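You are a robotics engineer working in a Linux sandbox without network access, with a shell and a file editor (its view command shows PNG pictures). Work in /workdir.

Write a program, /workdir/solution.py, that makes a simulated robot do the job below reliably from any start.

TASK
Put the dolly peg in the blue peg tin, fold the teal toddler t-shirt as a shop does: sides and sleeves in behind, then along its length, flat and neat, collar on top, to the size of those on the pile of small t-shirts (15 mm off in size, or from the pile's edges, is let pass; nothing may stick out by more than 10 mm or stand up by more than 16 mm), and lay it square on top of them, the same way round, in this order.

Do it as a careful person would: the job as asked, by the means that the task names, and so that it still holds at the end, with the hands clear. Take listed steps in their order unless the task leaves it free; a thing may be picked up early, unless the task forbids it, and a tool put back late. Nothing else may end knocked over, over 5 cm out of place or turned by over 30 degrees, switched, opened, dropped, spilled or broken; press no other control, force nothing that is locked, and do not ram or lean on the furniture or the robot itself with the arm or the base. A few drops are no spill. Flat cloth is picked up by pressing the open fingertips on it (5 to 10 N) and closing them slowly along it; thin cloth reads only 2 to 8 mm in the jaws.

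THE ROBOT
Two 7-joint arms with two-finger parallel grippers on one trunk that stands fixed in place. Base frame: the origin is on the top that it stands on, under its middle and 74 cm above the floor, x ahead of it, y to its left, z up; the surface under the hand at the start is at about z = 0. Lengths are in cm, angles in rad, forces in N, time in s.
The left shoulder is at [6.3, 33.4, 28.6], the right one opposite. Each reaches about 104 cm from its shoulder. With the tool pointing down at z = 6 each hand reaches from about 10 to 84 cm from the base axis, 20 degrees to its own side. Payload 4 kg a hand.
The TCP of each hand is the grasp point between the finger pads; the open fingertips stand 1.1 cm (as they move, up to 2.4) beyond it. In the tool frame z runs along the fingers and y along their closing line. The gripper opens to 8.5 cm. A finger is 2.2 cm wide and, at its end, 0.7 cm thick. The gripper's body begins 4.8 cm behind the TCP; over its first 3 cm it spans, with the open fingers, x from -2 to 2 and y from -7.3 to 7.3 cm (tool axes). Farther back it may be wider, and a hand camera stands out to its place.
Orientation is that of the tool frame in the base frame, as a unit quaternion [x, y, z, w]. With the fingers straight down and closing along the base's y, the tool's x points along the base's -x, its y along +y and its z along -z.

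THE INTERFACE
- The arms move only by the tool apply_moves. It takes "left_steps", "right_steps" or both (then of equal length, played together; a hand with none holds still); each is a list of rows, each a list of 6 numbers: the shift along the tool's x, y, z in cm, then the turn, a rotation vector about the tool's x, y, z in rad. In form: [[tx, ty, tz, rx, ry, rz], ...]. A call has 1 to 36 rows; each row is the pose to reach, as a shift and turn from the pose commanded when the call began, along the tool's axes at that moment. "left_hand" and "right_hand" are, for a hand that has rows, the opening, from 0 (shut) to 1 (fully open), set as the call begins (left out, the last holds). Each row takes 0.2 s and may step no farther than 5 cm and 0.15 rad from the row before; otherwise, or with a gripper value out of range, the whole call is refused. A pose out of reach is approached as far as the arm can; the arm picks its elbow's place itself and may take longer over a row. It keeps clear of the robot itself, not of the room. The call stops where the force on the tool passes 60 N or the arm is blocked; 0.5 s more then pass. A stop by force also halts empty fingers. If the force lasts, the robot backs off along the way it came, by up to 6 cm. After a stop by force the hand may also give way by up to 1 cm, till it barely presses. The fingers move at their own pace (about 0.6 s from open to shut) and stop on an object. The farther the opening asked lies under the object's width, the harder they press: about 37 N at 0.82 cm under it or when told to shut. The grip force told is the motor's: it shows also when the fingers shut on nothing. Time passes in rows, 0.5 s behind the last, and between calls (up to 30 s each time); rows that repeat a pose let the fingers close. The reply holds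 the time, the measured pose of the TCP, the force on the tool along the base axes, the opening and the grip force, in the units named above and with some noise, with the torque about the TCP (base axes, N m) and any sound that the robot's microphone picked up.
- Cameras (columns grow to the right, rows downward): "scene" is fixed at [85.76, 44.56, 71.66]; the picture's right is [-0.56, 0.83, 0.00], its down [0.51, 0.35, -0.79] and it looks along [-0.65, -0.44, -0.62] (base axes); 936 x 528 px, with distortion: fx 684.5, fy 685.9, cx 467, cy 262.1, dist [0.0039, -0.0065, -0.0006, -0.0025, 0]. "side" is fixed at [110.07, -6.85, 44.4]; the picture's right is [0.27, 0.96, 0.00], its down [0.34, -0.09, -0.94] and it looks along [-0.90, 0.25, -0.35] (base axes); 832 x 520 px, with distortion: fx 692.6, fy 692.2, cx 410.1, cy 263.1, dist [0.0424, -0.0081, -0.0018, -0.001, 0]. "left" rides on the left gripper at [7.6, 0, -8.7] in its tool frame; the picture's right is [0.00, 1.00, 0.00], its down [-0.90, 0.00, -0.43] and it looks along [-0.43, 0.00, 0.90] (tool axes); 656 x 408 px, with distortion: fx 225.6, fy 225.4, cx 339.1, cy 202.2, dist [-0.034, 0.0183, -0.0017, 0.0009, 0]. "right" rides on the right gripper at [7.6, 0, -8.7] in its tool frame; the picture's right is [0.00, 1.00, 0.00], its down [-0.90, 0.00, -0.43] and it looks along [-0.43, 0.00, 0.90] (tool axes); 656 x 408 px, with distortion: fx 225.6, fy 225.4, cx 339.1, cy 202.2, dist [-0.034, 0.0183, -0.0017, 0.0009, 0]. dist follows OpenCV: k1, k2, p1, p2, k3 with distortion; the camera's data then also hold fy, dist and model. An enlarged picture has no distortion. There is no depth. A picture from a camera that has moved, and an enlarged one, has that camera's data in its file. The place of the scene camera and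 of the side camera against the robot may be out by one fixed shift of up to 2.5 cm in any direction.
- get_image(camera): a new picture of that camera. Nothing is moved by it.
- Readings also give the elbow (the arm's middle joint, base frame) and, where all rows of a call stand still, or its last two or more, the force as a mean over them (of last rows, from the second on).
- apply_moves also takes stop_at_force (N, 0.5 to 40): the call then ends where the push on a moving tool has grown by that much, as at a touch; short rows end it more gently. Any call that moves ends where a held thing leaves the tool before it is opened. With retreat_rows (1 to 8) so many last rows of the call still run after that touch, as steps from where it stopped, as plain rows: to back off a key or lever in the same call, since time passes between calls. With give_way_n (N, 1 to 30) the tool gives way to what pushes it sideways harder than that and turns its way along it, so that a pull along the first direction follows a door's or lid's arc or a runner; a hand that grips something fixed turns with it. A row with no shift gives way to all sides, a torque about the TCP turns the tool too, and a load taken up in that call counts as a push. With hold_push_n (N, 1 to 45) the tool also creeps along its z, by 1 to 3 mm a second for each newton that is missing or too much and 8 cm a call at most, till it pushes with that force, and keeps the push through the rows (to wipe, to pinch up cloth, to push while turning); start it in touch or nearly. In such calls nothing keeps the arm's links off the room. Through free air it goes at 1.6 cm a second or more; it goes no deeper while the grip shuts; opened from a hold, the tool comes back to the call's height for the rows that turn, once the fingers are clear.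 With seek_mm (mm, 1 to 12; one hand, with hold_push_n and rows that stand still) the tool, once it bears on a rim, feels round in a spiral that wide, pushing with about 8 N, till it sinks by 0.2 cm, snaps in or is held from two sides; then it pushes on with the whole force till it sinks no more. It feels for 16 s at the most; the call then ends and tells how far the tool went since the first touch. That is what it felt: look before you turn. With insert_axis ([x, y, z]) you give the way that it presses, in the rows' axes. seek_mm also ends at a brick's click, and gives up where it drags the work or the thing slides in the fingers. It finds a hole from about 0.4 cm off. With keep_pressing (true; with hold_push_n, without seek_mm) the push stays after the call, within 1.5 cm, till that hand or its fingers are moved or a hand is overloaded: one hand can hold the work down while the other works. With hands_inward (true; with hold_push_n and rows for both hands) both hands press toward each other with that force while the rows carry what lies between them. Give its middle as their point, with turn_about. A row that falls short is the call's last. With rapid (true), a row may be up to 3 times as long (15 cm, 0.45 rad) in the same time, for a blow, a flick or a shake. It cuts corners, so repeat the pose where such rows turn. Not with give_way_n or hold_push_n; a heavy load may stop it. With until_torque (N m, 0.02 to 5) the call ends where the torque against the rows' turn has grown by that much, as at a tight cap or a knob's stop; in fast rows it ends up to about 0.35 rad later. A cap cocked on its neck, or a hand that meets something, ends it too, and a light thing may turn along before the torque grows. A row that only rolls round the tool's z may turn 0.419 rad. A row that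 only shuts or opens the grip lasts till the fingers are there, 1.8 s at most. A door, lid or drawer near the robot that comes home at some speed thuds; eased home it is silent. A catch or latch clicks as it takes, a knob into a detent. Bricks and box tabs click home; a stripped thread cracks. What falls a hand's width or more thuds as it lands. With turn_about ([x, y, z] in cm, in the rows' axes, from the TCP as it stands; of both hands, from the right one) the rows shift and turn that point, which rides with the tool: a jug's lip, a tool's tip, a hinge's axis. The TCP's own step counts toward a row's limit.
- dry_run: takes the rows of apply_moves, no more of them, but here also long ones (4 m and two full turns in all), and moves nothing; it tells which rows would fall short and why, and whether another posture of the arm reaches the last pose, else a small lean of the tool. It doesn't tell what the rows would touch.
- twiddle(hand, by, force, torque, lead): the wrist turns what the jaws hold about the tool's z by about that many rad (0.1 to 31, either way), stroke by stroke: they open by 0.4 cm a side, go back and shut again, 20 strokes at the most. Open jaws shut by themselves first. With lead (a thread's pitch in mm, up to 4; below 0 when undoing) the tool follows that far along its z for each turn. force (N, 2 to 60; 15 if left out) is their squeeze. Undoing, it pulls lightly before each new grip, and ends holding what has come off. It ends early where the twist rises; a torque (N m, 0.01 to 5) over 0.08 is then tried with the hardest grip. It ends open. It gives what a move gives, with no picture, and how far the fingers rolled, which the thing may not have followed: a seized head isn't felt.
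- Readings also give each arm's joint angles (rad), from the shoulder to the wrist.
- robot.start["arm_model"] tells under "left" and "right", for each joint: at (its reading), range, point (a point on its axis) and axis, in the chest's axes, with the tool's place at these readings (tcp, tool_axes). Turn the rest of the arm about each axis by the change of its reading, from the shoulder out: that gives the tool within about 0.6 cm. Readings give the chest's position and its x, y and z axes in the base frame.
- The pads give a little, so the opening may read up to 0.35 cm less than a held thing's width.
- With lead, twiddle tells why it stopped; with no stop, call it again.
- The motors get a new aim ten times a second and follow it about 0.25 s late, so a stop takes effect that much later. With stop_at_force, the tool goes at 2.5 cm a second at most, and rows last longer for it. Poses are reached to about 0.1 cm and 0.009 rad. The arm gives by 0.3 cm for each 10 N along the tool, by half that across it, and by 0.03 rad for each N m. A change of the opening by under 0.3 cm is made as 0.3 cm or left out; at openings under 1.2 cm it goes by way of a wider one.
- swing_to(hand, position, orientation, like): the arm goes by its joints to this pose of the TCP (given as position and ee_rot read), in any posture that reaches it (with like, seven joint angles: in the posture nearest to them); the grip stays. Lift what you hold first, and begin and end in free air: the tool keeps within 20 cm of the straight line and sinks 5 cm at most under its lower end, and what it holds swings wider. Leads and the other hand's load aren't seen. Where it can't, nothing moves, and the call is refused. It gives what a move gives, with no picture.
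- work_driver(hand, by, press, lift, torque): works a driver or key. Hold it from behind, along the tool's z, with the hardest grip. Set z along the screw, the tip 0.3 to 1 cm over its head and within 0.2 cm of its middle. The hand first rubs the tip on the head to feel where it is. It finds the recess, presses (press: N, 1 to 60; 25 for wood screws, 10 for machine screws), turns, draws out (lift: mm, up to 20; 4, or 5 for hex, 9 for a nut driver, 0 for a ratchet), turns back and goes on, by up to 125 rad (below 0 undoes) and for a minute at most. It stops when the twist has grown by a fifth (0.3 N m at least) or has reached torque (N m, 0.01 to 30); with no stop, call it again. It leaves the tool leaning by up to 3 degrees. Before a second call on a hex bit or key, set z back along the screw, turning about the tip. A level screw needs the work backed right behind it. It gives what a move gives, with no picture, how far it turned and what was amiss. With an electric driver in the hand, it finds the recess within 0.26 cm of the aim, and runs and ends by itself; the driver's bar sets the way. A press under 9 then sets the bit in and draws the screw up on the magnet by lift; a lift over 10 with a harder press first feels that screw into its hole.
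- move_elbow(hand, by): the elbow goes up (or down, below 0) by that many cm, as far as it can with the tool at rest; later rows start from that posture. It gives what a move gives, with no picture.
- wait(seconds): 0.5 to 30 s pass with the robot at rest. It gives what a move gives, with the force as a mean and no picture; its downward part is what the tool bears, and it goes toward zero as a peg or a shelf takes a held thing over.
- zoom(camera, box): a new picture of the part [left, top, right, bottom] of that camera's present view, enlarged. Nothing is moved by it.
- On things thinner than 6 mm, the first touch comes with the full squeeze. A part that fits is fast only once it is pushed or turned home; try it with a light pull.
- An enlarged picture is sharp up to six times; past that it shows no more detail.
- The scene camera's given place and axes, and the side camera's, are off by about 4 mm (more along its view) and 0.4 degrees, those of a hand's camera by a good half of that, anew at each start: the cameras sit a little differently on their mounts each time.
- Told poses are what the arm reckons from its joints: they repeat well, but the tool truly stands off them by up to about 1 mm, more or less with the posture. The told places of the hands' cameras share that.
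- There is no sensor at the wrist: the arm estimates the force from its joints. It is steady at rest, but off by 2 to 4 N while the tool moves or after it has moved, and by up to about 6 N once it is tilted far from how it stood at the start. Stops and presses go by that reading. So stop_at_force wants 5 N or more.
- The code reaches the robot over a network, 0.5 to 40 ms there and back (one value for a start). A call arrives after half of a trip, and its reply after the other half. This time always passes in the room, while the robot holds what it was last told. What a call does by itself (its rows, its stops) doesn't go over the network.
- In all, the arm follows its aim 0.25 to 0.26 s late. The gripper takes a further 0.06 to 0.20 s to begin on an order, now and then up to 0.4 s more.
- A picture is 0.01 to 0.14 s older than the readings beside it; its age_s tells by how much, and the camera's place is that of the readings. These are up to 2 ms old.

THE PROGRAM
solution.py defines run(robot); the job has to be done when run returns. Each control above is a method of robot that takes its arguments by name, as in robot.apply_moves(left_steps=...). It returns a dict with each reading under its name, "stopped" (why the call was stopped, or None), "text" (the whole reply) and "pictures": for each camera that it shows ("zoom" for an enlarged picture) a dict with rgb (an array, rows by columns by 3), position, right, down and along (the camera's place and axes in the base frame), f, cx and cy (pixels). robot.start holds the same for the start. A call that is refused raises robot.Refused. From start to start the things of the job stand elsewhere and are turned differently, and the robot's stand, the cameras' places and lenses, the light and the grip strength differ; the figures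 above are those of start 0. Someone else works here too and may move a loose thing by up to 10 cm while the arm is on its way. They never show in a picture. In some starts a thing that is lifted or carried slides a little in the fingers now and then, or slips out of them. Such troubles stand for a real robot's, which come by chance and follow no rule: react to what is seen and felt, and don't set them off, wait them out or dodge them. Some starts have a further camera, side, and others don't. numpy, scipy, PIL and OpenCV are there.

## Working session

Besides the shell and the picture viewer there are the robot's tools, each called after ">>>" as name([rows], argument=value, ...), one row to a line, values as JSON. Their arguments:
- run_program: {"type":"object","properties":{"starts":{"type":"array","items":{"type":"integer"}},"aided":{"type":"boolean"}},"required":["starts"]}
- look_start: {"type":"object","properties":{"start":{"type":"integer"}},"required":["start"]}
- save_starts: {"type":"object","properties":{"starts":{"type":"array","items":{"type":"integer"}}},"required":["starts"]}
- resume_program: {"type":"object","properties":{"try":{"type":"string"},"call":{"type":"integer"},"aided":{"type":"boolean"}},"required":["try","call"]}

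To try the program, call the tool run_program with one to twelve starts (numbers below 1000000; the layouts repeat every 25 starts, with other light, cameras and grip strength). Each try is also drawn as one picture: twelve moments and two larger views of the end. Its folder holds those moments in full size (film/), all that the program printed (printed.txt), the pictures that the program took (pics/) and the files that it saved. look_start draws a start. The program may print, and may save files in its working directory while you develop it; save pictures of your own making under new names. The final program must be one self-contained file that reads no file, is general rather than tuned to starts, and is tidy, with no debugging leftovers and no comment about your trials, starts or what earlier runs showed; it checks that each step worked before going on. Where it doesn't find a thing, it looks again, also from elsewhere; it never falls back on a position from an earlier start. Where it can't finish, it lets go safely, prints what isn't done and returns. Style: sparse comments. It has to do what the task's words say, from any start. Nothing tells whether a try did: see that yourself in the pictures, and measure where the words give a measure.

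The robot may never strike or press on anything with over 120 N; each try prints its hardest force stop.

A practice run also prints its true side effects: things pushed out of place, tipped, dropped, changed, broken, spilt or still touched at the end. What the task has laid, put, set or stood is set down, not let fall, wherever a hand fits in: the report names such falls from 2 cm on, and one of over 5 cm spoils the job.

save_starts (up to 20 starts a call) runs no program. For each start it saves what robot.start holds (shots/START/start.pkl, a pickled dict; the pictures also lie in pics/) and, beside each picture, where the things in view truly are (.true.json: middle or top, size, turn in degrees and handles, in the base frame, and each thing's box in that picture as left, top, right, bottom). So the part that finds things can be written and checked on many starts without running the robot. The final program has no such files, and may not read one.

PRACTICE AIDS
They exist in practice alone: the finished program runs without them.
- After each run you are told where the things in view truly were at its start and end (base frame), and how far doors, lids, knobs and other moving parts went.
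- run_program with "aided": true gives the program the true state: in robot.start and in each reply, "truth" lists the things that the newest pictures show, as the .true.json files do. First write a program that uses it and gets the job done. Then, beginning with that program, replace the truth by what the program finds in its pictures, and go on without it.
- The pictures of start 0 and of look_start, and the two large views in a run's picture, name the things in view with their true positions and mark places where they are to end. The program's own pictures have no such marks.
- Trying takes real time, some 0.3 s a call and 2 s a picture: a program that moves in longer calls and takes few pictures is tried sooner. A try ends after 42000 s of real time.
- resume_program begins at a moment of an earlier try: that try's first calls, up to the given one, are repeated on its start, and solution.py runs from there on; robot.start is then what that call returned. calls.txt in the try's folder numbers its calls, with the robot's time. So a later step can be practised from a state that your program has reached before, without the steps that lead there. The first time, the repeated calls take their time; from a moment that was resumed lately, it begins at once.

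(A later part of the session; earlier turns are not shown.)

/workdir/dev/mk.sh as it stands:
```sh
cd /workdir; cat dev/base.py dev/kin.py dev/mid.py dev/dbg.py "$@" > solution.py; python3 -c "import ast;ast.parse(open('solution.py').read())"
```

```bash
cd /workdir; ls; wc -l src/*; cat src/mk.sh; cat src/a_core.py
```

```text
dev
old
pics
runs
shots
solution.py
src
start0
v
  248 src/a_core.py
  231 src/b_see.py
  141 src/c_shirt.py
  198 src/d_plan.py
   27 src/e8.py
  134 src/e_work.py
   96 src/f_peg.py
  202 src/g_fold.py
   14 src/h_run.py
    1 src/mk.sh
   28 src/z_dbg.py
 1320 total
cd /workdir/src; cat [a-y]_*.py z_dbg.py "$@" > ../solution.py; python3 -c "import ast;ast.parse(open('../solution.py').read())"
"""Puts the peg in its tin, spreads and folds the t-shirt, and lays it on the pile. Lengths are in cm."""
import itertools
import math
from collections import namedtuple

import cv2
import numpy as np
from scipy import ndimage, optimize
from scipy.spatial.transform import Rotation as Rot

SIDES = ("left", "right")
OTHER = {"left": "right", "right": "left"}
SIGN = {"left": 1, "right": -1}
UP = np.array([0.0, 0.0, 1.0])
OPEN = 8.5
TIP = 2.4
CAMERA_AT = np.array([7.6, 0.0, -8.7 - TIP])
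UPPER, FORE, HAND, SHOULDER_Z = 42.1, 31.4, 31.0 + TIP, 28.6


class Trouble(Exception):
    """The job can't go on."""


def xy(p):
    return np.array(p[:2], float)


def at(p, z):
    return np.array([p[0], p[1], z], float)


def norm(v):
    return np.linalg.norm(v, axis=-1)


def unit(v):
    return np.asarray(v, float) / (norm(v)[..., None] + 1e-12)


def dot(a, b):
    return (np.asarray(a) * b).sum(-1)


def wrap(a):
    return (a + math.pi) % (2 * math.pi) - math.pi


def heading(v):
    return np.arctan2(v[..., 1], v[..., 0])


def along(a):
    return np.stack([np.cos(a), np.sin(a)], -1)


def left_of(v):
    return np.stack([-v[..., 1], v[..., 0]], -1)


class Frame(namedtuple("Frame", "centre angle")):
    """A frame on the table. Its points are (across, along): to the right of its heading, and with it."""

    def way(self, v):
        v, ahead = np.asarray(v, float), along(self.angle)
        return v[..., 1:] * ahead - v[..., :1] * left_of(ahead)

    def place(self, p):
        return self.centre + self.way(p)

    def local(self, p):
        d, ahead = np.asarray(p) - self.centre, along(self.angle)
        return np.stack([-dot(d, left_of(ahead)), dot(d, ahead)], -1)


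def pose(p, z, yaw, lean=(0.0, 0.0)):
    """A hand's pose: its fingertips' place, the way its camera faces (not wrapped), and the fingers' lean from straight down."""
    p, lean = np.asarray(p, float), np.asarray(lean, float)
    return np.stack(np.broadcast_arrays(p[..., 0], p[..., 1], z, yaw, lean[..., 0], lean[..., 1]), -1)


def rotation(q):
    return Rot.from_rotvec([q[5], -q[4], 0]) * Rot.from_euler("z", q[3]) * Rot.from_quat([0, 1, 0, 0])


def pointing(q):
    tilt = norm(q[..., 4:])[..., None]
    return np.concatenate([q[..., 4:] * np.sinc(tilt / math.pi), -np.cos(tilt)], -1)


def tcp(q):
    return q[:3] - TIP * pointing(q)


def raised(q, by):
    return q + [0, 0, by, 0, 0, 0]


class Arm:
    """A rough model of an arm with its elbow up, good for ranking plans."""

    RADII = np.array([5.0] * 3 + [5.2] * 4 + [4.8] * 3 + [4.6] * 4 + [3.0, 3.0, 1.8, 2.8])
    HAND_BALLS = slice(10, None)

    def __init__(self, base):
        self.base, self.shoulder = base, at(base, SHOULDER_Z)

    def inward(self, p):
        """The yaw that has the wrist in the middle of its range."""
        return heading(p[..., :2] - self.base) + math.pi

    def joints(self, q):
        """Elbow and wrist, and how far the arm is from the ends of its reach."""
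        way = pointing(q)
        wrist = q[..., :3] - HAND * way
        span = norm(wrist - self.shoulder)
        ahead = unit(wrist - self.shoulder)
        cos = np.clip((UPPER ** 2 + span ** 2 - FORE ** 2) / (2 * UPPER * span), -1, 1)[..., None]
        elbow = self.shoulder + UPPER * (cos * ahead + np.sqrt(1 - cos ** 2) * unit(UP - ahead * ahead[..., 2:]))
        bend = np.arccos(np.clip(dot(unit(wrist - elbow), way), -1, 1))
        out = norm(wrist[..., :2] - self.base)
        return elbow, wrist, np.min([span - 25.5, 70.5 - span, (1.92 - bend) * 30, out - 14], 0)

    def twist(self, q):
        return self.inward(self.joints(q)[1]) - q[..., 3]

    def balls(self, q):
        elbow, wrist, _ = self.joints(q)
        way, tip = pointing(q), q[..., :3]
        side = np.concatenate([-along(q[..., 3]), 0 * tip[..., :1]], -1)
        side = unit(side - way * dot(side, way)[..., None])
        jaw = np.cross(way, side)
        points = [0 * tip + at(self.base, z) for z in (8, 18, SHOULDER_Z)]
        points += [self.shoulder + (elbow - self.shoulder) * t for t in (0.25, 0.5, 0.75, 1)]
        points += [elbow + (wrist - elbow) * t for t in (0.33, 0.67, 1)]
        points += [tip - way * d for d in (28, 23, 18, 13)]
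        points += [tip - way * 8 + jaw * 2.8, tip - way * 8 - jaw * 2.8, tip - way * 2, tip - way * 12 + side * 7.6]
        return np.stack(points, -2)

    def eye_pose(self, over, distance=58):
        """The pose that has the camera look at a place from as nearly above as it can, past the fingers."""
        out, tries = unit(over - self.base), []
        for tilt in sorted(np.arange(-10, 17) * 0.05, key=abs):
            q = pose(over - out * distance * math.sin(tilt), distance * math.cos(tilt), self.inward(over), out * (tilt + 0.17))
            q[:3] -= rotation(q).apply(CAMERA_AT)
            tries.append(q)
        return max(tries, key=lambda q: min(self.joints(q)[2], 1.5))


class Bot:
    """The robot, moved by poses of its fingertips."""

    def __init__(self, robot):
        self.robot, self.last = robot, robot.start
        start = robot.start if "arm_model" in robot.start else dev_model()  # DEV
        self.arm = {s: Arm(xy(start["arm_model"][s]["point"][0]) + xy(start["chest position"])) for s in SIDES}
        self.cmd = {s: self.measured(s) for s in SIDES}

    def measured(self, s):
        turn = Rot.from_quat(self.last[s + "_ee_rot"])
        way = turn.apply(UP)
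        tip = self.last[s + "_position"] + TIP * way
        lean = unit(way[:2]) * math.acos(np.clip(-way[2], -1, 1))
        yaw = heading((Rot.from_rotvec([-lean[1], lean[0], 0]) * turn).apply([-1, 0, 0]))
        joints = self.last[s + "_joint angles"]
        near = self.arm[s].inward(tip - HAND * way) - SIGN[s] * (joints[6] + joints[4] * math.cos(joints[5]))
        return pose(tip, tip[2], near + wrap(yaw - near), lean)

    def width(self, s):
        return self.last[s + "_width"]

    def rows(self, paths):
        args = {}
        for s, path in paths.items():
            back, turns = rotation(self.cmd[s]).inv(), [np.zeros(3)]
            for q in path:
                turn = (back * rotation(q)).as_rotvec()
                turns.append(min((turn, turn - 2 * math.pi * unit(turn)), key=lambda t: norm(t - turns[-1])))
            shifts = back.apply([tcp(q) - tcp(self.cmd[s]) for q in path])
            args[s + "_steps"] = np.c_[shifts, turns[1:]].round(4).tolist()
        return args

    def steps(self, paths, step, turn):
        """The paths from where the hands are now, cut into rows no longer than step and turn."""
        paths = {s: np.vstack([self.cmd[s], path]) for s, path in paths.items()}
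        gaps = np.array([np.diff(path, axis=0) for path in paths.values()])
        need = np.maximum(norm(gaps[..., :3]) / step, (np.abs(gaps[..., 3]) + norm(gaps[..., 4:])) / turn).max(0)
        counts = np.maximum(1, np.ceil(need)).astype(int)
        return {s: np.vstack([np.linspace(a, b, n + 1)[1:] for a, b, n in zip(path, path[1:], counts)])
                for s, path in paths.items()}

    def go(self, paths, step=4.6, grip=None, **options):
        """Moves the hands in step through their poses; True if they got to the end."""
        paths = self.steps(paths, step, 0.145)
        hands = {s + "_hand": min(1.0, width / OPEN) for s, width in (grip or {}).items()}
        turns = max(np.ptp(np.r_[self.cmd[s][3], path[:, 3]]) for s, path in paths.items())
        count = 36 if turns < 2.7 else 18
        for i in range(0, len(next(iter(paths.values()))), count):
            part = {s: path[i:i + count] for s, path in paths.items()}
            self.last = self.robot.apply_moves(**self.rows(part), **hands, **options)
            cut = bool(self.last["stopped"]) or "out of reach" in self.last["text"]
            for s, path in part.items():
                self.cmd[s] = self.measured(s) if cut else path[-1]
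            if cut:
                return False
        return True

    def can(self, paths):
        rows = self.rows(self.steps(paths, 25, 1.5))
        self.verdict = self.robot.dry_run(**{name: steps[:36] for name, steps in rows.items()})["text"]  # DEV
        return "fall short" not in self.verdict

    def grip(self, widths):
        return self.go({s: [self.cmd[s]] for s in widths}, grip=widths)

    def swing(self, s, q):
        arm = self.arm[s]
        like = [-SIGN[s] * float(heading(xy(q) - arm.base)), 0.3, 0.0, 1.3, 0.0, 1.4, SIGN[s] * float(arm.twist(q))]
        try:
            self.last = self.robot.swing_to(hand=s, position=tcp(q).tolist(), orientation=rotation(q).as_quat().tolist(), like=like)
        except self.robot.Refused:
            return False
        self.cmd[s] = self.measured(s)
        return not self.last["stopped"]

    def picture(self, camera):
        return self.robot.get_image(camera=camera)["pictures"][camera]

    def zoom(self, camera, picture, centre, radius):
        ring = centre + radius * along(np.arange(12) * math.pi / 6)
        uv = np.nan_to_num(project(picture, np.c_[ring, np.zeros(12)]))
        size = np.array(picture["rgb"].shape[1::-1])
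        low = np.clip(uv.min(0), 0, size - 40)
        box = np.r_[low, np.clip(uv.max(0), low + 40, size)]
        return self.robot.zoom(camera=camera, box=box.astype(int).tolist())["pictures"]["zoom"]


def project(picture, points):
    d = np.asarray(points, float) - picture["position"]
    z = d @ picture["along"]
    z = np.where(z < 1, np.nan, z)
    x, y = d @ picture["right"] / z, d @ picture["down"] / z
    k = picture.get("dist")
    if k is not None:
        r2 = x * x + y * y
        g = np.where(r2 < 4, 1 + k[0] * r2 + k[1] * r2 ** 2 + k[4] * r2 ** 3, np.nan)
        x, y = x * g + 2 * k[2] * x * y + k[3] * (r2 + 2 * x * x), y * g + k[2] * (r2 + 2 * y * y) + 2 * k[3] * x * y
    return np.stack([picture["cx"] + picture["f"] * x, picture["cy"] + picture.get("fy", picture["f"]) * y], -1)
```

```bash
cd /workdir; cat src/b_see.py
```

```text
class Grid:
    """A patch of the level plane as seen from above: rows run along -x, columns along -y."""

    def __init__(self, centre, half, scale):
        self.scale = scale
        self.corner = xy(centre) + half
        self.shape = tuple(np.broadcast_to(np.round(2 * np.asarray(half) * scale).astype(int), 2))

    def places(self, cells):
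        return self.corner - (np.asarray(cells) + 0.5) / self.scale

    def cells(self, places):
        return (self.corner - np.asarray(places)) * self.scale - 0.5

    def all_places(self):
        return self.places(np.moveaxis(np.indices(self.shape), 0, -1))

    def sample(self, field, places, outside):
        cells = np.moveaxis(self.cells(places), -1, 0)
        return ndimage.map_coordinates(field, cells, order=1, cval=outside, output=float)

    def disc(self, radius):
        n = 2 * max(1, round(radius * self.scale)) + 1
        return cv2.getStructuringElement(cv2.MORPH_ELLIPSE, (n, n))

    def opened(self, mask, radius):
        return cv2.morphologyEx(mask.astype(np.uint8), cv2.MORPH_OPEN, self.disc(radius)) > 0

    def closed(self, mask, radius):
        return cv2.morphologyEx(mask.astype(np.uint8), cv2.MORPH_CLOSE, self.disc(radius)) > 0

    def grown(self, mask, radius):
        return cv2.dilate(mask.astype(np.uint8), self.disc(radius)) > 0

    def depth(self, mask):
        """Distance to the mask's edge, above zero inside it."""
        inside, outside = (cv2.distanceTransform(m.astype(np.uint8), cv2.DIST_L2, 0) for m in (mask, ~mask))
        return np.clip(np.where(mask, inside - 0.5, 0.5 - outside) / self.scale, -200, 200)

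    def blobs(self, mask, least):
        labels, n = ndimage.label(mask)
        sizes = np.bincount(labels.ravel(), minlength=n + 1)[1:] / self.scale ** 2
        return [ndimage.binary_fill_holes(labels == i + 1) for i in np.argsort(-sizes) if sizes[i] >= least]

    def area(self, mask):
        return mask.sum() / self.scale ** 2

    def outline(self, mask):
        found = cv2.findContours(mask.astype(np.uint8), cv2.RETR_EXTERNAL, cv2.CHAIN_APPROX_NONE)[0]
        return self.places(max(found, key=len)[:, 0, ::-1])

    def middle(self, mask):
        return self.places(ndimage.center_of_mass(mask))

    def box(self, mask):
        """The least rectangle round the mask: its frame, headed along its length, and its width and length."""
        centre, size, angle = cv2.minAreaRect(self.outline(mask).astype(np.float32))
        angle = math.radians(angle + (90 if size[1] > size[0] else 0))
        return Frame(np.array(centre), angle), np.sort(size) + 1 / self.scale

    def hull(self, mask):
        return self.filled(cv2.convexHull(self.outline(mask).astype(np.float32))[:, 0])

    def filled(self, polygon):
        mask = np.zeros(self.shape, np.uint8)
        return cv2.fillPoly(mask, [np.round(self.cells(polygon)[:, ::-1] * 16).astype(np.int32)], 1, shift=4) > 0


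def tints(rgb):
    """Green against red, and blue against green."""
    f = np.log(rgb.astype(np.float32) + 2)
    return f[..., 1] - f[..., 0], f[..., 2] - f[..., 1]


class View:
    """A picture laid onto a grid at height z; its tints are told against the table's."""

    def __init__(self, picture, grid, z, table):
        self.grid = grid
        places = grid.all_places()
        uv = np.nan_to_num(project(picture, np.dstack([places, np.full(grid.shape, z)])), nan=-9).astype(np.float32)
        h, w = picture["rgb"].shape[:2]
        self.seen = (uv[..., 0] > 1) & (uv[..., 0] < w - 2) & (uv[..., 1] > 1) & (uv[..., 1] < h - 2)
        self.rgb = cv2.remap(np.asarray(picture["rgb"], np.float32), uv[..., 0], uv[..., 1], cv2.INTER_LINEAR)
        soft = cv2.GaussianBlur(self.rgb, (0, 0), 1.0)
        u, v = tints(soft)
        self.u, self.v, self.light = u - table[0], v - table[1], soft[..., 1] / table[2]
        self.clipped = soft[..., 0] > 247

    def table(self):
        return self.seen & (self.u > -0.075) & ((self.u < 0.1) | self.clipped & (self.u < 0.25)) & (np.abs(self.v) < 0.17)

    def coloured(self):
        """Neither the table's colour nor the grey of the robot, nor a blend of the two."""
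        return self.seen & (self.light > 0.25) & ((self.u < -0.11) | (np.abs(self.v - 1.55 * self.u) > 0.33))

    def teal(self):
        return self.seen & (self.u > 0.34) & (self.v > 0.45 * self.u) & (self.v < 1.05 * self.u) & (self.light > 0.15)

    def printed(self):
        """White or yellow, as the print on the shirt's front."""
        return self.seen & (self.light > 0.9) & (self.u > -0.05) & (self.u < 0.4) & ((self.u > 0.12) | (self.v < -0.15))

    def blue(self):
        return self.seen & (self.u > 0.25) & (self.v > 0.57) & (self.v > 1.2 * self.u)

    def red(self):
        return self.seen & (self.u < -0.2) & (self.v > 0.2)


def table_colour(picture):
    """The commonest wood colour of the top ahead of the robot, and how much of it is washed out."""
    rgb = View(picture, Grid((32, 0), np.array([22, 30]), 2), 0, (0, 0, 1)).rgb.reshape(-1, 3)
    u, v = tints(rgb)
    wood = (rgb[:, 1] > 40) & (u < 0.02) & (u > -0.45) & (v < -0.1)
    if wood.sum() < 200:
        return (-0.25, -0.43, 130.0), 1.0
    return (np.median(u[wood]), np.median(v[wood]), np.median(rgb[wood, 1])), float(np.mean(rgb[:, 1] > 245))


TABLE = Grid((35, 0), np.array([45, 70]), 2)
Thing = namedtuple("Thing", "frame size")


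def rectangle(size):
    return np.array([[-1, 1], [1, 1], [1, -1], [-1, -1]]) * np.asarray(size) / 2


def patches(grid, mask, least):
    return grid.blobs(grid.closed(grid.opened(mask, 0.2), 0.4), least)


def find_tin(view, on_top):
    for mask in patches(view.grid, view.blue(), 40):
        frame, size = view.grid.box(mask)
        if 5 < size[0] < 14 and 11 < size[1] < 22 and on_top(frame.centre):
            return Thing(frame, size)
    return None


def find_pile(view, on_top):
    """The top shirt of the pile, headed toward its collar, where the shoulders leave the corners bare."""
    for mask in patches(view.grid, view.red(), 150):
        frame, size = view.grid.box(mask)
        if 15 < size[0] and size[1] < 24 and view.grid.area(mask) > 0.8 * size.prod() and on_top(frame.centre):
            bare = norm(view.grid.outline(mask)[:, None] - frame.place(rectangle(size))).min(0)
            quarter = int(np.argmax(np.minimum(bare, np.roll(bare, -1)) + [0.2, 0, 0.2, 0]))
            return Thing(Frame(frame.centre, frame.angle - quarter * math.pi / 2), size[::-1] if quarter % 2 else size)
    return None


def peg_kernels(scale, angle):
    """A peg's quarters as filters: light wood, a dark slot, and a shadow round it."""
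    size = 12 * scale + 1
    across, length = np.moveaxis(Frame(0, angle).local(Grid((0, 0), size / scale / 2, 3 * scale).all_places()), -1, 0)
    beyond = np.maximum(np.abs(across) - 0.7, np.abs(length) - 4.5)
    shade = np.select([beyond > 0, (np.abs(across) < 0.17) & (length < 1)], [-0.5, -1.0], 1.0)
    for a, b in itertools.product((1, -1), repeat=2):
        part = (beyond < 0.7) & (a * across > 0) & (b * length > 0)
        kernel = np.where(part, shade - shade[part].mean(), 0).astype(np.float32)
        yield cv2.resize(kernel * 18 / np.abs(kernel).sum(), (size, size), interpolation=cv2.INTER_AREA)


def find_peg(view, within):
    """The likeliest place of the peg, and its contrast."""
    grid, angles = view.grid, np.arange(48) * math.pi / 24
    light, wood = np.log(view.rgb[..., 1] + 2), view.table().astype(np.float32)
    share, ground = (cv2.GaussianBlur(f, (0, 0), 2 * grid.scale) for f in (wood, wood * light))
    light = np.clip(light - ground / (share + 1e-3), -0.7, 0.4)
    quarters = np.array([[cv2.filter2D(light, -1, k) for k in peg_kernels(grid.scale, a)] for a in angles])
    hidden = grid.opened(~view.seen | (view.light < 0.3), 0.5)
    scores = (2 * quarters.min(1) + quarters.mean(1)) / 3 * (within & (share > 0.7) & (grid.depth(hidden) < -2.5))
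    best = np.unravel_index(scores.argmax(), scores.shape)
    return Frame(grid.places(best[1:]), angles[best[0]]), scores[best]


def find_shirt(view):
    """The teal patch, with its print."""
    grid = view.grid
    for teal in patches(grid, view.teal(), 60):
        return patches(grid, teal | grid.hull(teal) & view.printed(), 0)[0]
    return None


class Room:
    """What is known of the top: where it ends, what stands on it, and how much room there is at each place."""

    LOW, TALL = 4.3, 16.0

    def __init__(self, posts):
        self.to_posts = np.min([norm(TABLE.all_places() - p) for p in posts], 0) - 5.5
        self.inside = self.to_low = self.to_others = np.full(TABLE.shape, 99.0)
        self.tin = self.pile = None

    def learn(self, views):
        shirt = np.any([mask for mask in map(find_shirt, views) if mask is not None] + [self.inside > 999], 0)
        taken = np.any([TABLE.opened(v.coloured(), 0.5) for v in views], 0) & ~TABLE.grown(shirt, 1.5)
        bare = TABLE.closed(np.any([v.table() for v in views], 0) & ~taken | shirt, 0.5)
        parts = TABLE.blobs(TABLE.opened(bare, 1.5), 500)
        if not parts:
            raise Trouble("the table top is not made out")
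        top = TABLE.hull(parts[0])
        self.inside = TABLE.depth(top)
        for view in views:
            self.follow(view)
        self.to_others = -TABLE.depth(TABLE.opened(top & ~bare & (self.to_posts > 8) & (self.to_low > 4), 1.0))

    def on_top(self, p):
        return TABLE.sample(self.inside, [p], -99)[0] > -2

    def follow(self, view, least=3.0):
        """Keeps track of the tin and the pile, if they are seen to have moved by at least that much."""
        def newer(old, new):
            return new if new and (not old or norm(new.frame.centre - old.frame.centre) >= least) else old

        self.tin, self.pile = newer(self.tin, find_tin(view, self.on_top)), newer(self.pile, find_pile(view, self.on_top))
        low = np.zeros(TABLE.shape, bool)
        for thing in filter(None, (self.tin, self.pile)):
            low |= TABLE.filled(thing.frame.place(rectangle(thing.size + 0.6)))
        self.to_low = -TABLE.depth(low)

    def space(self):
        ahead = TABLE.all_places()[..., 0] - 3
        return np.min([self.inside, self.to_posts, self.to_low, self.to_others - 2, ahead], 0)

    def headroom(self, points):
        low, others = (TABLE.sample(field, points[..., :2], 99) for field in (self.to_low, self.to_others))
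        z = points[..., 2]
        return np.min([z + 0.5, np.maximum(z - self.LOW, low - 1), np.maximum(z - self.TALL, others)], 0)
```

```bash
cd /workdir; cat src/c_shirt.py
```

```text
HEM, CUFF = np.array([14.5, -18.5]), np.array([22.4, 10.0])
HEM_OUT, CUFF_OUT = unit([1.0, -1.0]), unit([1.0, 0.2])
HALF = np.array([HEM, (14.3, 3.8), (18.0, 3.0), CUFF, (12.3, 15.8), (5.9, 18.6), (4.8, 19.8), (2.5, 18.7), (0, 18.4)])
PATTERN = np.vstack([HALF, HALF[-2::-1] * [-1, 1]])
SHEET = Grid((0, 0), 60, 4)
PATTERN_DEPTH = SHEET.depth(SHEET.filled(PATTERN)) - 0.1
Tip = namedtuple("Tip", "point out merit")
Block = namedtuple("Block", "frame size ragged")


def dense(polygon, step):
    return np.vstack([np.linspace(a, b, int(norm(b - a) / step) + 1, endpoint=False)
                      for a, b in zip(polygon, np.roll(polygon, -1, 0))])


class Crease(namedtuple("Crease", "angle offset")):
    """A line across the pattern; what lies beyond it is turned over."""

    def beyond(self, p):
        return dot(p, along(self.angle)) - self.offset

    def mirrored(self, p):
        return p - 2 * self.beyond(p)[..., None] * along(self.angle)

    def folded(self, p):
        return np.where(self.beyond(p)[..., None] > 0, self.mirrored(p), p)

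    def depth(self, p):
        layers = SHEET.sample(PATTERN_DEPTH, [p, self.mirrored(p)], -30)
        return np.minimum(-self.beyond(p), layers.max(0))


class Lie(namedtuple("Lie", "frame crease misfit")):
    """How the shirt lies, if it is flat but for one crease."""

    def place(self, p):
        return self.frame.place(self.crease.folded(p))

    def covered(self, p):
        """How deep the pattern's point p lies inside the other layer."""
        return SHEET.sample(PATTERN_DEPTH, [self.crease.mirrored(p)], -30)[0]


class Catalogue:
    """The pattern's outlines under all single creases, to be matched at any turn."""

    RADII, TURNS = np.arange(4, 28, 1.5), np.arange(72) * math.pi / 36

    def __init__(self):
        self.polar = self.RADII[:, None, None] * along(self.TURNS)
        cells = Grid((0, 0), 30, 1).all_places()
        self.creases = [Crease(a, d) for a in self.TURNS[::2] for d in np.arange(0, 24, 2.0)]
        self.middles = [cells[c.depth(cells) > 0].mean(0) for c in self.creases]
        self.shapes = np.array([self.signature(c.depth(m + self.polar)) for c, m in zip(self.creases, self.middles)])

    def signature(self, depth):
        return np.clip(depth, -2, 2) * np.sqrt(self.RADII)[:, None]

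    def guesses(self, cloth, count):
        seen = self.signature(cloth.depth(Frame(cloth.middle, 0.0).place(self.polar)))
        overlap = np.fft.irfft((np.fft.rfft(seen) * np.fft.rfft(self.shapes).conj()).sum(1))
        cost = (self.shapes ** 2).sum((1, 2)) - 2 * overlap.max(1)
        for i in np.argsort(cost)[:count]:
            angle = self.TURNS[overlap[i].argmax()]
            yield np.r_[cloth.middle - Frame(0, angle).way(self.middles[i]), angle, self.creases[i]]


class Cloth:
    """The shirt as seen from above."""

    def __init__(self, view, mask):
        self.view = view  # DEV
        self.grid, self.mask, self.places = view.grid, mask, view.grid.all_places()
        self.area, self.middle = self.grid.area(mask), self.grid.middle(mask)
        self.edge, self.field = self.grid.outline(mask), self.grid.depth(mask)
        self.shade = ndimage.gaussian_gradient_magnitude(np.log(view.rgb[..., 1] + 2), 0.15 * self.grid.scale) * self.grid.scale
        self.print_area = self.grid.area(self.grid.opened(view.printed() & (self.field > 0.5), 0.25))

    def depth(self, p):
        return self.grid.sample(self.field, p, -20)

    def extreme(self, way, near, within):
        """The point of the outline that lies farthest along way, near a place."""
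        gaps = norm(self.edge - near)
        edge = self.edge[gaps <= max(within, gaps.min())]
        reach = edge @ way
        return edge[reach > reach.max() - 0.15].mean(0)

    def rim(self, frame, across, end):
        """Where the outline ends along a frame, at its head (1) or foot (-1), that far across it."""
        x, y = frame.local(self.edge).T
        near = np.abs(x - across) <= max(0.8, np.abs(x - across).min())
        return frame.place([across, end * np.percentile(end * y[near], 80)])

    def tip(self, way, near, within):
        """A corner of the outline. A sharp one with no other edges near it is likely a single layer."""
        point = self.extreme(way, near, within)
        gaps = norm(self.places - point)
        out = unit(point - self.places[self.mask & (gaps < 3.5)].mean(0))
        inner = self.shade[(self.field > 0.55) & (gaps < 4)]
        rough = np.percentile(inner, 90) if len(inner) else 1.0
        return Tip(point, out, -10 * max(self.mask[gaps < 3].mean(), 0.24) - 3 * rough)

    def tips(self):
        disc = self.grid.disc(3.0).astype(np.float32)
        share = self.grid.sample(cv2.filter2D(self.mask.astype(np.float32), -1, disc / disc.sum()), self.edge, 1)
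        found = []
        for p in self.edge[np.argsort(share)[:np.count_nonzero(share < 0.42)]]:
            if all(norm(p - tip.point) > 4 for tip in found):
                found.append(self.tip(unit(p - self.places[self.mask & (norm(self.places - p) < 3.5)].mean(0)), p, 1.5))
        return found

    def lie(self, catalogue):
        edge, rim = self.edge[::6], dense(PATTERN, 1.5)

        def misses(x):
            frame, crease = Frame(x[:2], x[2]), Crease(*x[3:])
            return np.r_[crease.depth(frame.local(edge)), np.minimum(self.depth(frame.place(crease.folded(rim))), 0)]

        fits = [optimize.least_squares(misses, x, loss="cauchy", f_scale=0.5, x_scale=[1, 1, 0.05, 0.05, 1], max_nfev=30)
                for x in catalogue.guesses(self, 14)]
        best = min(fits, key=lambda fit: fit.cost)
        x = best.x
        return Lie(Frame(x[:2], x[2]), Crease(*x[3:]), np.minimum(np.abs(best.fun), 3).sum() / len(edge))

    def block(self, angle):
        """The folded shirt as a rectangle headed about that way, and how far anything sticks out of it."""
        for _ in range(3):
            frame = Frame(self.middle, angle)
            x, y = frame.local(self.edge).T
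            band = (y > y.min() + 2) & (y < y.max() - 4.5)
            sides = [band & (k * x > 0) for k in (-1, 1)]
            if min(side.sum() for side in sides) < 20:
                return Block(frame, np.zeros(2), 99.0)
            angle -= np.mean([np.polyfit(y[side], x[side], 1)[0] for side in sides])
        low = np.array([np.median(x[sides[0]]), np.median(y[(y < 0) & (np.abs(x) < 0.7 * x.max())])])
        high = np.array([np.median(x[sides[1]]), y.max()])
        ragged = max(low[0] - x.min(), x.max() - high[0], low[1] - y.min())
        return Block(Frame(frame.place((low + high) / 2), frame.angle), high - low, ragged)
```

```bash
cd /workdir; cat src/d_plan.py
```

```text
Hold = namedtuple("Hold", "points yaws")
Route = namedtuple("Route", "poses hands index cost")
PRESS_Z, DRAG = 0.05, 5.0
ARCH, PITCH = 0.6, 0.5
STACK_DRAG, STACK_PITCH, STACK_Z = 2.5, 0.6, 1.5


def path(keys):
    """Keys of poses [..., hold, 6] as paths [..., hold, key, 6]."""
    return np.stack(np.broadcast_arrays(*keys), -2)


def pinching(hold):
    return [pose(hold.points, z, hold.yaws) for z in (9, PRESS_Z)]


def leaving(keys):
    """The keys, and one more that draws the fingers out and up."""
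    return keys + [pose(keys[-1][..., :2] - 4 * keys[-1][..., 4:], keys[-1][..., 2] + 9, keys[-1][..., 3], keys[-1][..., 4:])]


def lifting(hold, starts, way, depth, floor=0.0):
    """Keys that lift the cloth till it hangs free and bring the held points over the starts."""
    middles = [p.mean(-2, keepdims=True) for p in (hold.points, starts)]
    before, after = hold.points - middles[0], starts - middles[1]
    if starts.shape[-2] == 2:
        turn = wrap(heading(after) - heading(before))[..., :1]
    else:
        turn = wrap(heading(way) - hold.yaws)
    keys = pinching(hold)
    for t, spread, z in ((0, 0.3, 0.4 * depth), (0, 1, depth + 4), (0.25, 1, depth + 7), (0.5, 1, depth + 7 + floor),
                         (0.75, 1, depth + 7 + floor), (1, 1, depth + 2 + floor)):
        reach = norm(before) + (norm(after) - norm(before)) * spread
        place = middles[0] + (middles[1] - middles[0]) * t + along(heading(before) + turn * t) * reach[..., None]
        keys.append(pose(place, z, hold.yaws + turn * t))
    return keys


def laying(hold, ends, way, depth, end_z=0.5):
    """Keys that lift the cloth and lay it down along way, drawing it straight."""
    keys = lifting(hold, ends - way * (depth + DRAG + 2), way, depth)
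    low = pose(ends - way * 4, max(3.0, end_z), keys[-1][..., 3])
    return keys + [keys[-1] + (low - keys[-1]) * t for t in (1 / 3, 2 / 3, 1)] + [pose(ends, end_z, low[..., 3])]


def folding(keys, ends, end_z):
    """The keys, and more that take the held points over in an arch to the ends."""
    start = keys[-1]
    shift = ends - start[..., :2]
    end = pose(ends, end_z, start[..., 3], -unit(shift) * PITCH)
    rise = pose((0, 0), 0.8 + ARCH * norm(shift) / 2, 0)
    return keys + [start + (end - start) * (1 - math.cos(a)) / 2 + rise * math.sin(a) for a in np.arange(1, 7) * math.pi / 6]


def stacking(hold, ends, way, depth, floor):
    """Keys that lift a packet by one end and lay it down along way on a floor, the fingers trailing with it."""
    keys = lifting(hold, ends - way * (depth + STACK_DRAG), way, depth, floor)
    lean = pose((0, 0), 0, 0, -way * STACK_PITCH)
    keys = [q + lean * np.clip((i - 1) / 5, 0, 1) for i, q in enumerate(keys)]
    end = pose(ends, floor + STACK_Z, keys[-1][..., 3]) + lean
    bulge = pose(way * 2, 2, 0)
    return keys + [keys[-1] + (end - keys[-1]) * t + bulge * math.sin(t * math.pi) for t in (0.25, 0.5, 0.75, 1)]


def gaps(balls, radii, others, other_radii):
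    """How far each ball is from the nearest of the others."""
    return (norm(balls[..., None, :] - others[..., None, :, :]) - other_radii).min(-1) - radii


class Planner:
    """Finds routes that keep the arms in reach and clear of everything. A route's poses run by key and hand."""

    BODY = np.array([(0, 0, 3)] + [(-0.7 - 0.37 * (z - 10), 0, z) for z in range(10, 71, 6)])
    BODY_RADII = np.array([7.0] + [5.3] * 11)
    HOME = np.array([38.0, 0.0])
    # How far a pose may be bent: in place, height, yaw, and lean with and across the yaw.
    PINCH_GIVE = (0, 0, 0, 0.1, 0.2, 0.02)
    LAY_GIVE = (0, 0, 0, 0.2, 0.3, 0.3)
    HANG_GIVE = (0, 0, 0, 0.35, 0.45, 0.45)
    FREE_GIVE = (6, 6, 6, 0.35, 0.35, 0.35)

    def __init__(self, arms, room):
        self.arms, self.room = [arms[s] for s in SIDES], room
        self.tried = []  # DEV
        parks = [np.array([36.0, 50.0 * SIGN[s]]) for s in SIDES]
        self.parked = np.array([pose(p, 32, arm.inward(p)) for p, arm in zip(parks, self.arms)])

    def faults(self, poses):
        """By how much the pairs of poses miss each of their limits."""
        radii, hand = Arm.RADII, Arm.HAND_BALLS
        balls = [arm.balls(poses[..., i, :]) for i, arm in enumerate(self.arms)]
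        between, middle = poses[..., 0, :2] - poses[..., 1, :2], poses[..., :2].mean(-2)
        ahead = unit(sum(unit(middle - arm.base) for arm in self.arms) + (0.3, 0))
        uncrossed = dot(between, left_of(ahead)) + 0.4 * norm(between)
        spare = [uncrossed[..., None]]
        for i, (arm, own) in enumerate(zip(self.arms, balls)):
            q = poses[..., i, :]
            spare += [gaps(own[..., 5:, :], radii[5:], balls[1 - i], radii) - 1,
                      gaps(own[..., 7:, :], radii[7:], self.BODY, self.BODY_RADII) - 1.5,
                      gaps(own[..., hand, :], radii[hand], own[..., :6, :], radii[:6]) - 3.5,
                      self.room.headroom(own[..., hand, :]) - radii[hand],
                      np.stack([2 * arm.joints(q)[2] - 1, (2.8 - np.abs(arm.twist(q))) * 20], -1)]
        return np.maximum(0, -np.concatenate(spare, -1))

    def choices(self, paths):
        """Each way to give the paths [..., hold, key, 6] to the hands; a hand without one is parked."""
        count = paths.shape[-3]
        for hands in itertools.permutations(range(2), count):
            for flips in itertools.product((0, math.pi), repeat=count):
                poses = np.tile(self.parked, paths.shape[:-3] + paths.shape[-2:-1] + (1, 1))
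                for q, hand, flip in zip(np.moveaxis(paths, -3, 0), hands, flips):
                    twist = self.arms[hand].twist(q) - flip
                    turns = np.round((twist.max(-1) + twist.min(-1)) / (4 * math.pi))[..., None]
                    poses[..., hand, :] = q + pose((0, 0), 0, flip + 2 * math.pi * turns)
                yield hands, poses

    def strain(self, poses):
        """A quick guess at the cost of routes before they are bent."""
        height = poses[..., 2].min(-1)
        return (self.faults(poses).sum(-1) * np.select([height <= PRESS_Z, height < 8], [0.3, 0.06], 0.02)).sum(-1)

    def least_strain(self, keys):
        return np.min([self.strain(poses) for _, poses in self.choices(path(keys))], 0)

    def bend(self, poses, give):
        """The poses, bent within their give till they are safe, and the cost of that; None if they can't be."""
        ahead, nudges = along(poses[..., 3]), 1e-3 * np.eye(13, 12, -1).reshape(13, 1, 2, 6)

        def bent(u):
            d = u * give
            return poses + np.concatenate([d[..., :4], d[..., 4:5] * ahead + d[..., 5:] * left_of(ahead)], -1)

        def cost(x):
            u = x.reshape(poses.shape)
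            faults = (self.faults(bent(u + nudges)) ** 2).sum(-1)
            steps = np.diff(u, axis=0, prepend=u[:1], append=u[-1:])
            slope = ((faults[1:] - faults[0]) * 1e3).T.reshape(u.shape) + 0.2 * u - 0.4 * np.diff(steps, axis=0)
            return faults[0].sum() + 0.1 * (u ** 2).sum() + 0.2 * (steps ** 2).sum(), slope.ravel()

        fit = optimize.minimize(cost, np.zeros(poses.size), jac=True, method="L-BFGS-B",
                                bounds=[(-3, 3)] * poses.size, options={"maxiter": 70, "ftol": 1e-4})
        result = bent(fit.x.reshape(poses.shape))
        self.tried.append((self.faults(result), result))  # DEV
        return (result, fit.fun) if self.faults(result).max() < 1.0 else None

    def routes(self, paths, costs=0.0, tries=24):
        """Safe routes along one of the paths [choice, hold, key, 6], the cheapest first."""
        paths = paths.reshape((-1,) + paths.shape[-3:])
        costs = np.broadcast_to(costs, len(paths))
        ranked = []
        for hands, poses in self.choices(paths):
            guess = costs + self.strain(poses)
            # Each later pick of a kind counts for less, so that other kinds get their turn.
            ranked += [(guess[i] + 0.5 * n, hands, i, poses[i]) for n, i in enumerate(np.argsort(guess)[:tries])]
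        ranked.sort(key=lambda entry: entry[0])
        for start in range(0, tries, 6):
            found = []
            for _, hands, i, poses in ranked[start:start + 6]:
                give = np.where(poses[..., 2:3] < 8, self.LAY_GIVE, self.HANG_GIVE)
                give[1] = self.PINCH_GIVE
                give[:, [h for h in range(2) if h not in hands]] = 0
                safe = self.bend(poses, give)
                if safe:
                    found.append(Route(safe[0], hands, i, costs[i] + safe[1]))
            yield from sorted(found, key=lambda route: route.cost)

    def flight(self, start, goal):
        """A route through the air that goes round each arm's own base, with the hands well apart."""
        t = (1 - np.cos(np.linspace(0, math.pi, 15)[1:-1, None])) / 2
        bases = np.array([arm.base for arm in self.arms])
        out, back = start[:, :2] - bases, goal[:, :2] - bases
        poses = start + (goal - start) * t[..., None]
        radius = norm(out) + (norm(back) - norm(out)) * t
        places = bases + along(heading(out) + (heading(back) - heading(out)) * t) * radius[..., None]
        between = places - places[:, ::-1]
        poses[..., :2] = places + unit(between) * np.maximum(0, 14 - norm(between) / 2)[..., None]
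        poses[..., 2] = np.maximum(poses[..., 2], 12)
        safe = self.bend(poses, np.array(self.FREE_GIVE))
        return np.concatenate([safe[0], [goal]]) if safe else None

    def placements(self, outlines, count=8):
        """Frames that put the weighted outlines on free table, the best few for each heading, and their costs."""
        lattice = Grid((0, 0), 60, 0.3).all_places().reshape(-1, 2)
        parts = [np.vstack([dense(o, 2.5), lattice[SHEET.sample(SHEET.filled(o), lattice, 0) > 0.5]]) for o, _ in outlines]
        points = np.vstack(parts)
        weights = np.concatenate([np.full(len(part), weight) for part, (_, weight) in zip(parts, outlines)])
        centres, space = Grid(self.HOME, np.array([34, 46]), 0.5).all_places().reshape(-1, 1, 2), self.room.space()
        found = []
        for angle in np.arange(24) * math.pi / 12:
            places = Frame(centres, angle).place(points)
            cost = 0.1 * np.clip(1.5 - TABLE.sample(space, places, -20), 0, 9) ** 2 @ weights
            cost += (norm(np.average(places, 1, weights) - self.HOME) / 20) ** 2
            found += [(centres[i], [angle], cost[i]) for i in np.argsort(cost)[:count]]
        found.sort(key=lambda entry: entry[2])
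        centres, angles, costs = map(np.array, zip(*[entry for entry in found if entry[2] < found[0][2] + 25]))
        return Frame(centres, angles), costs
```

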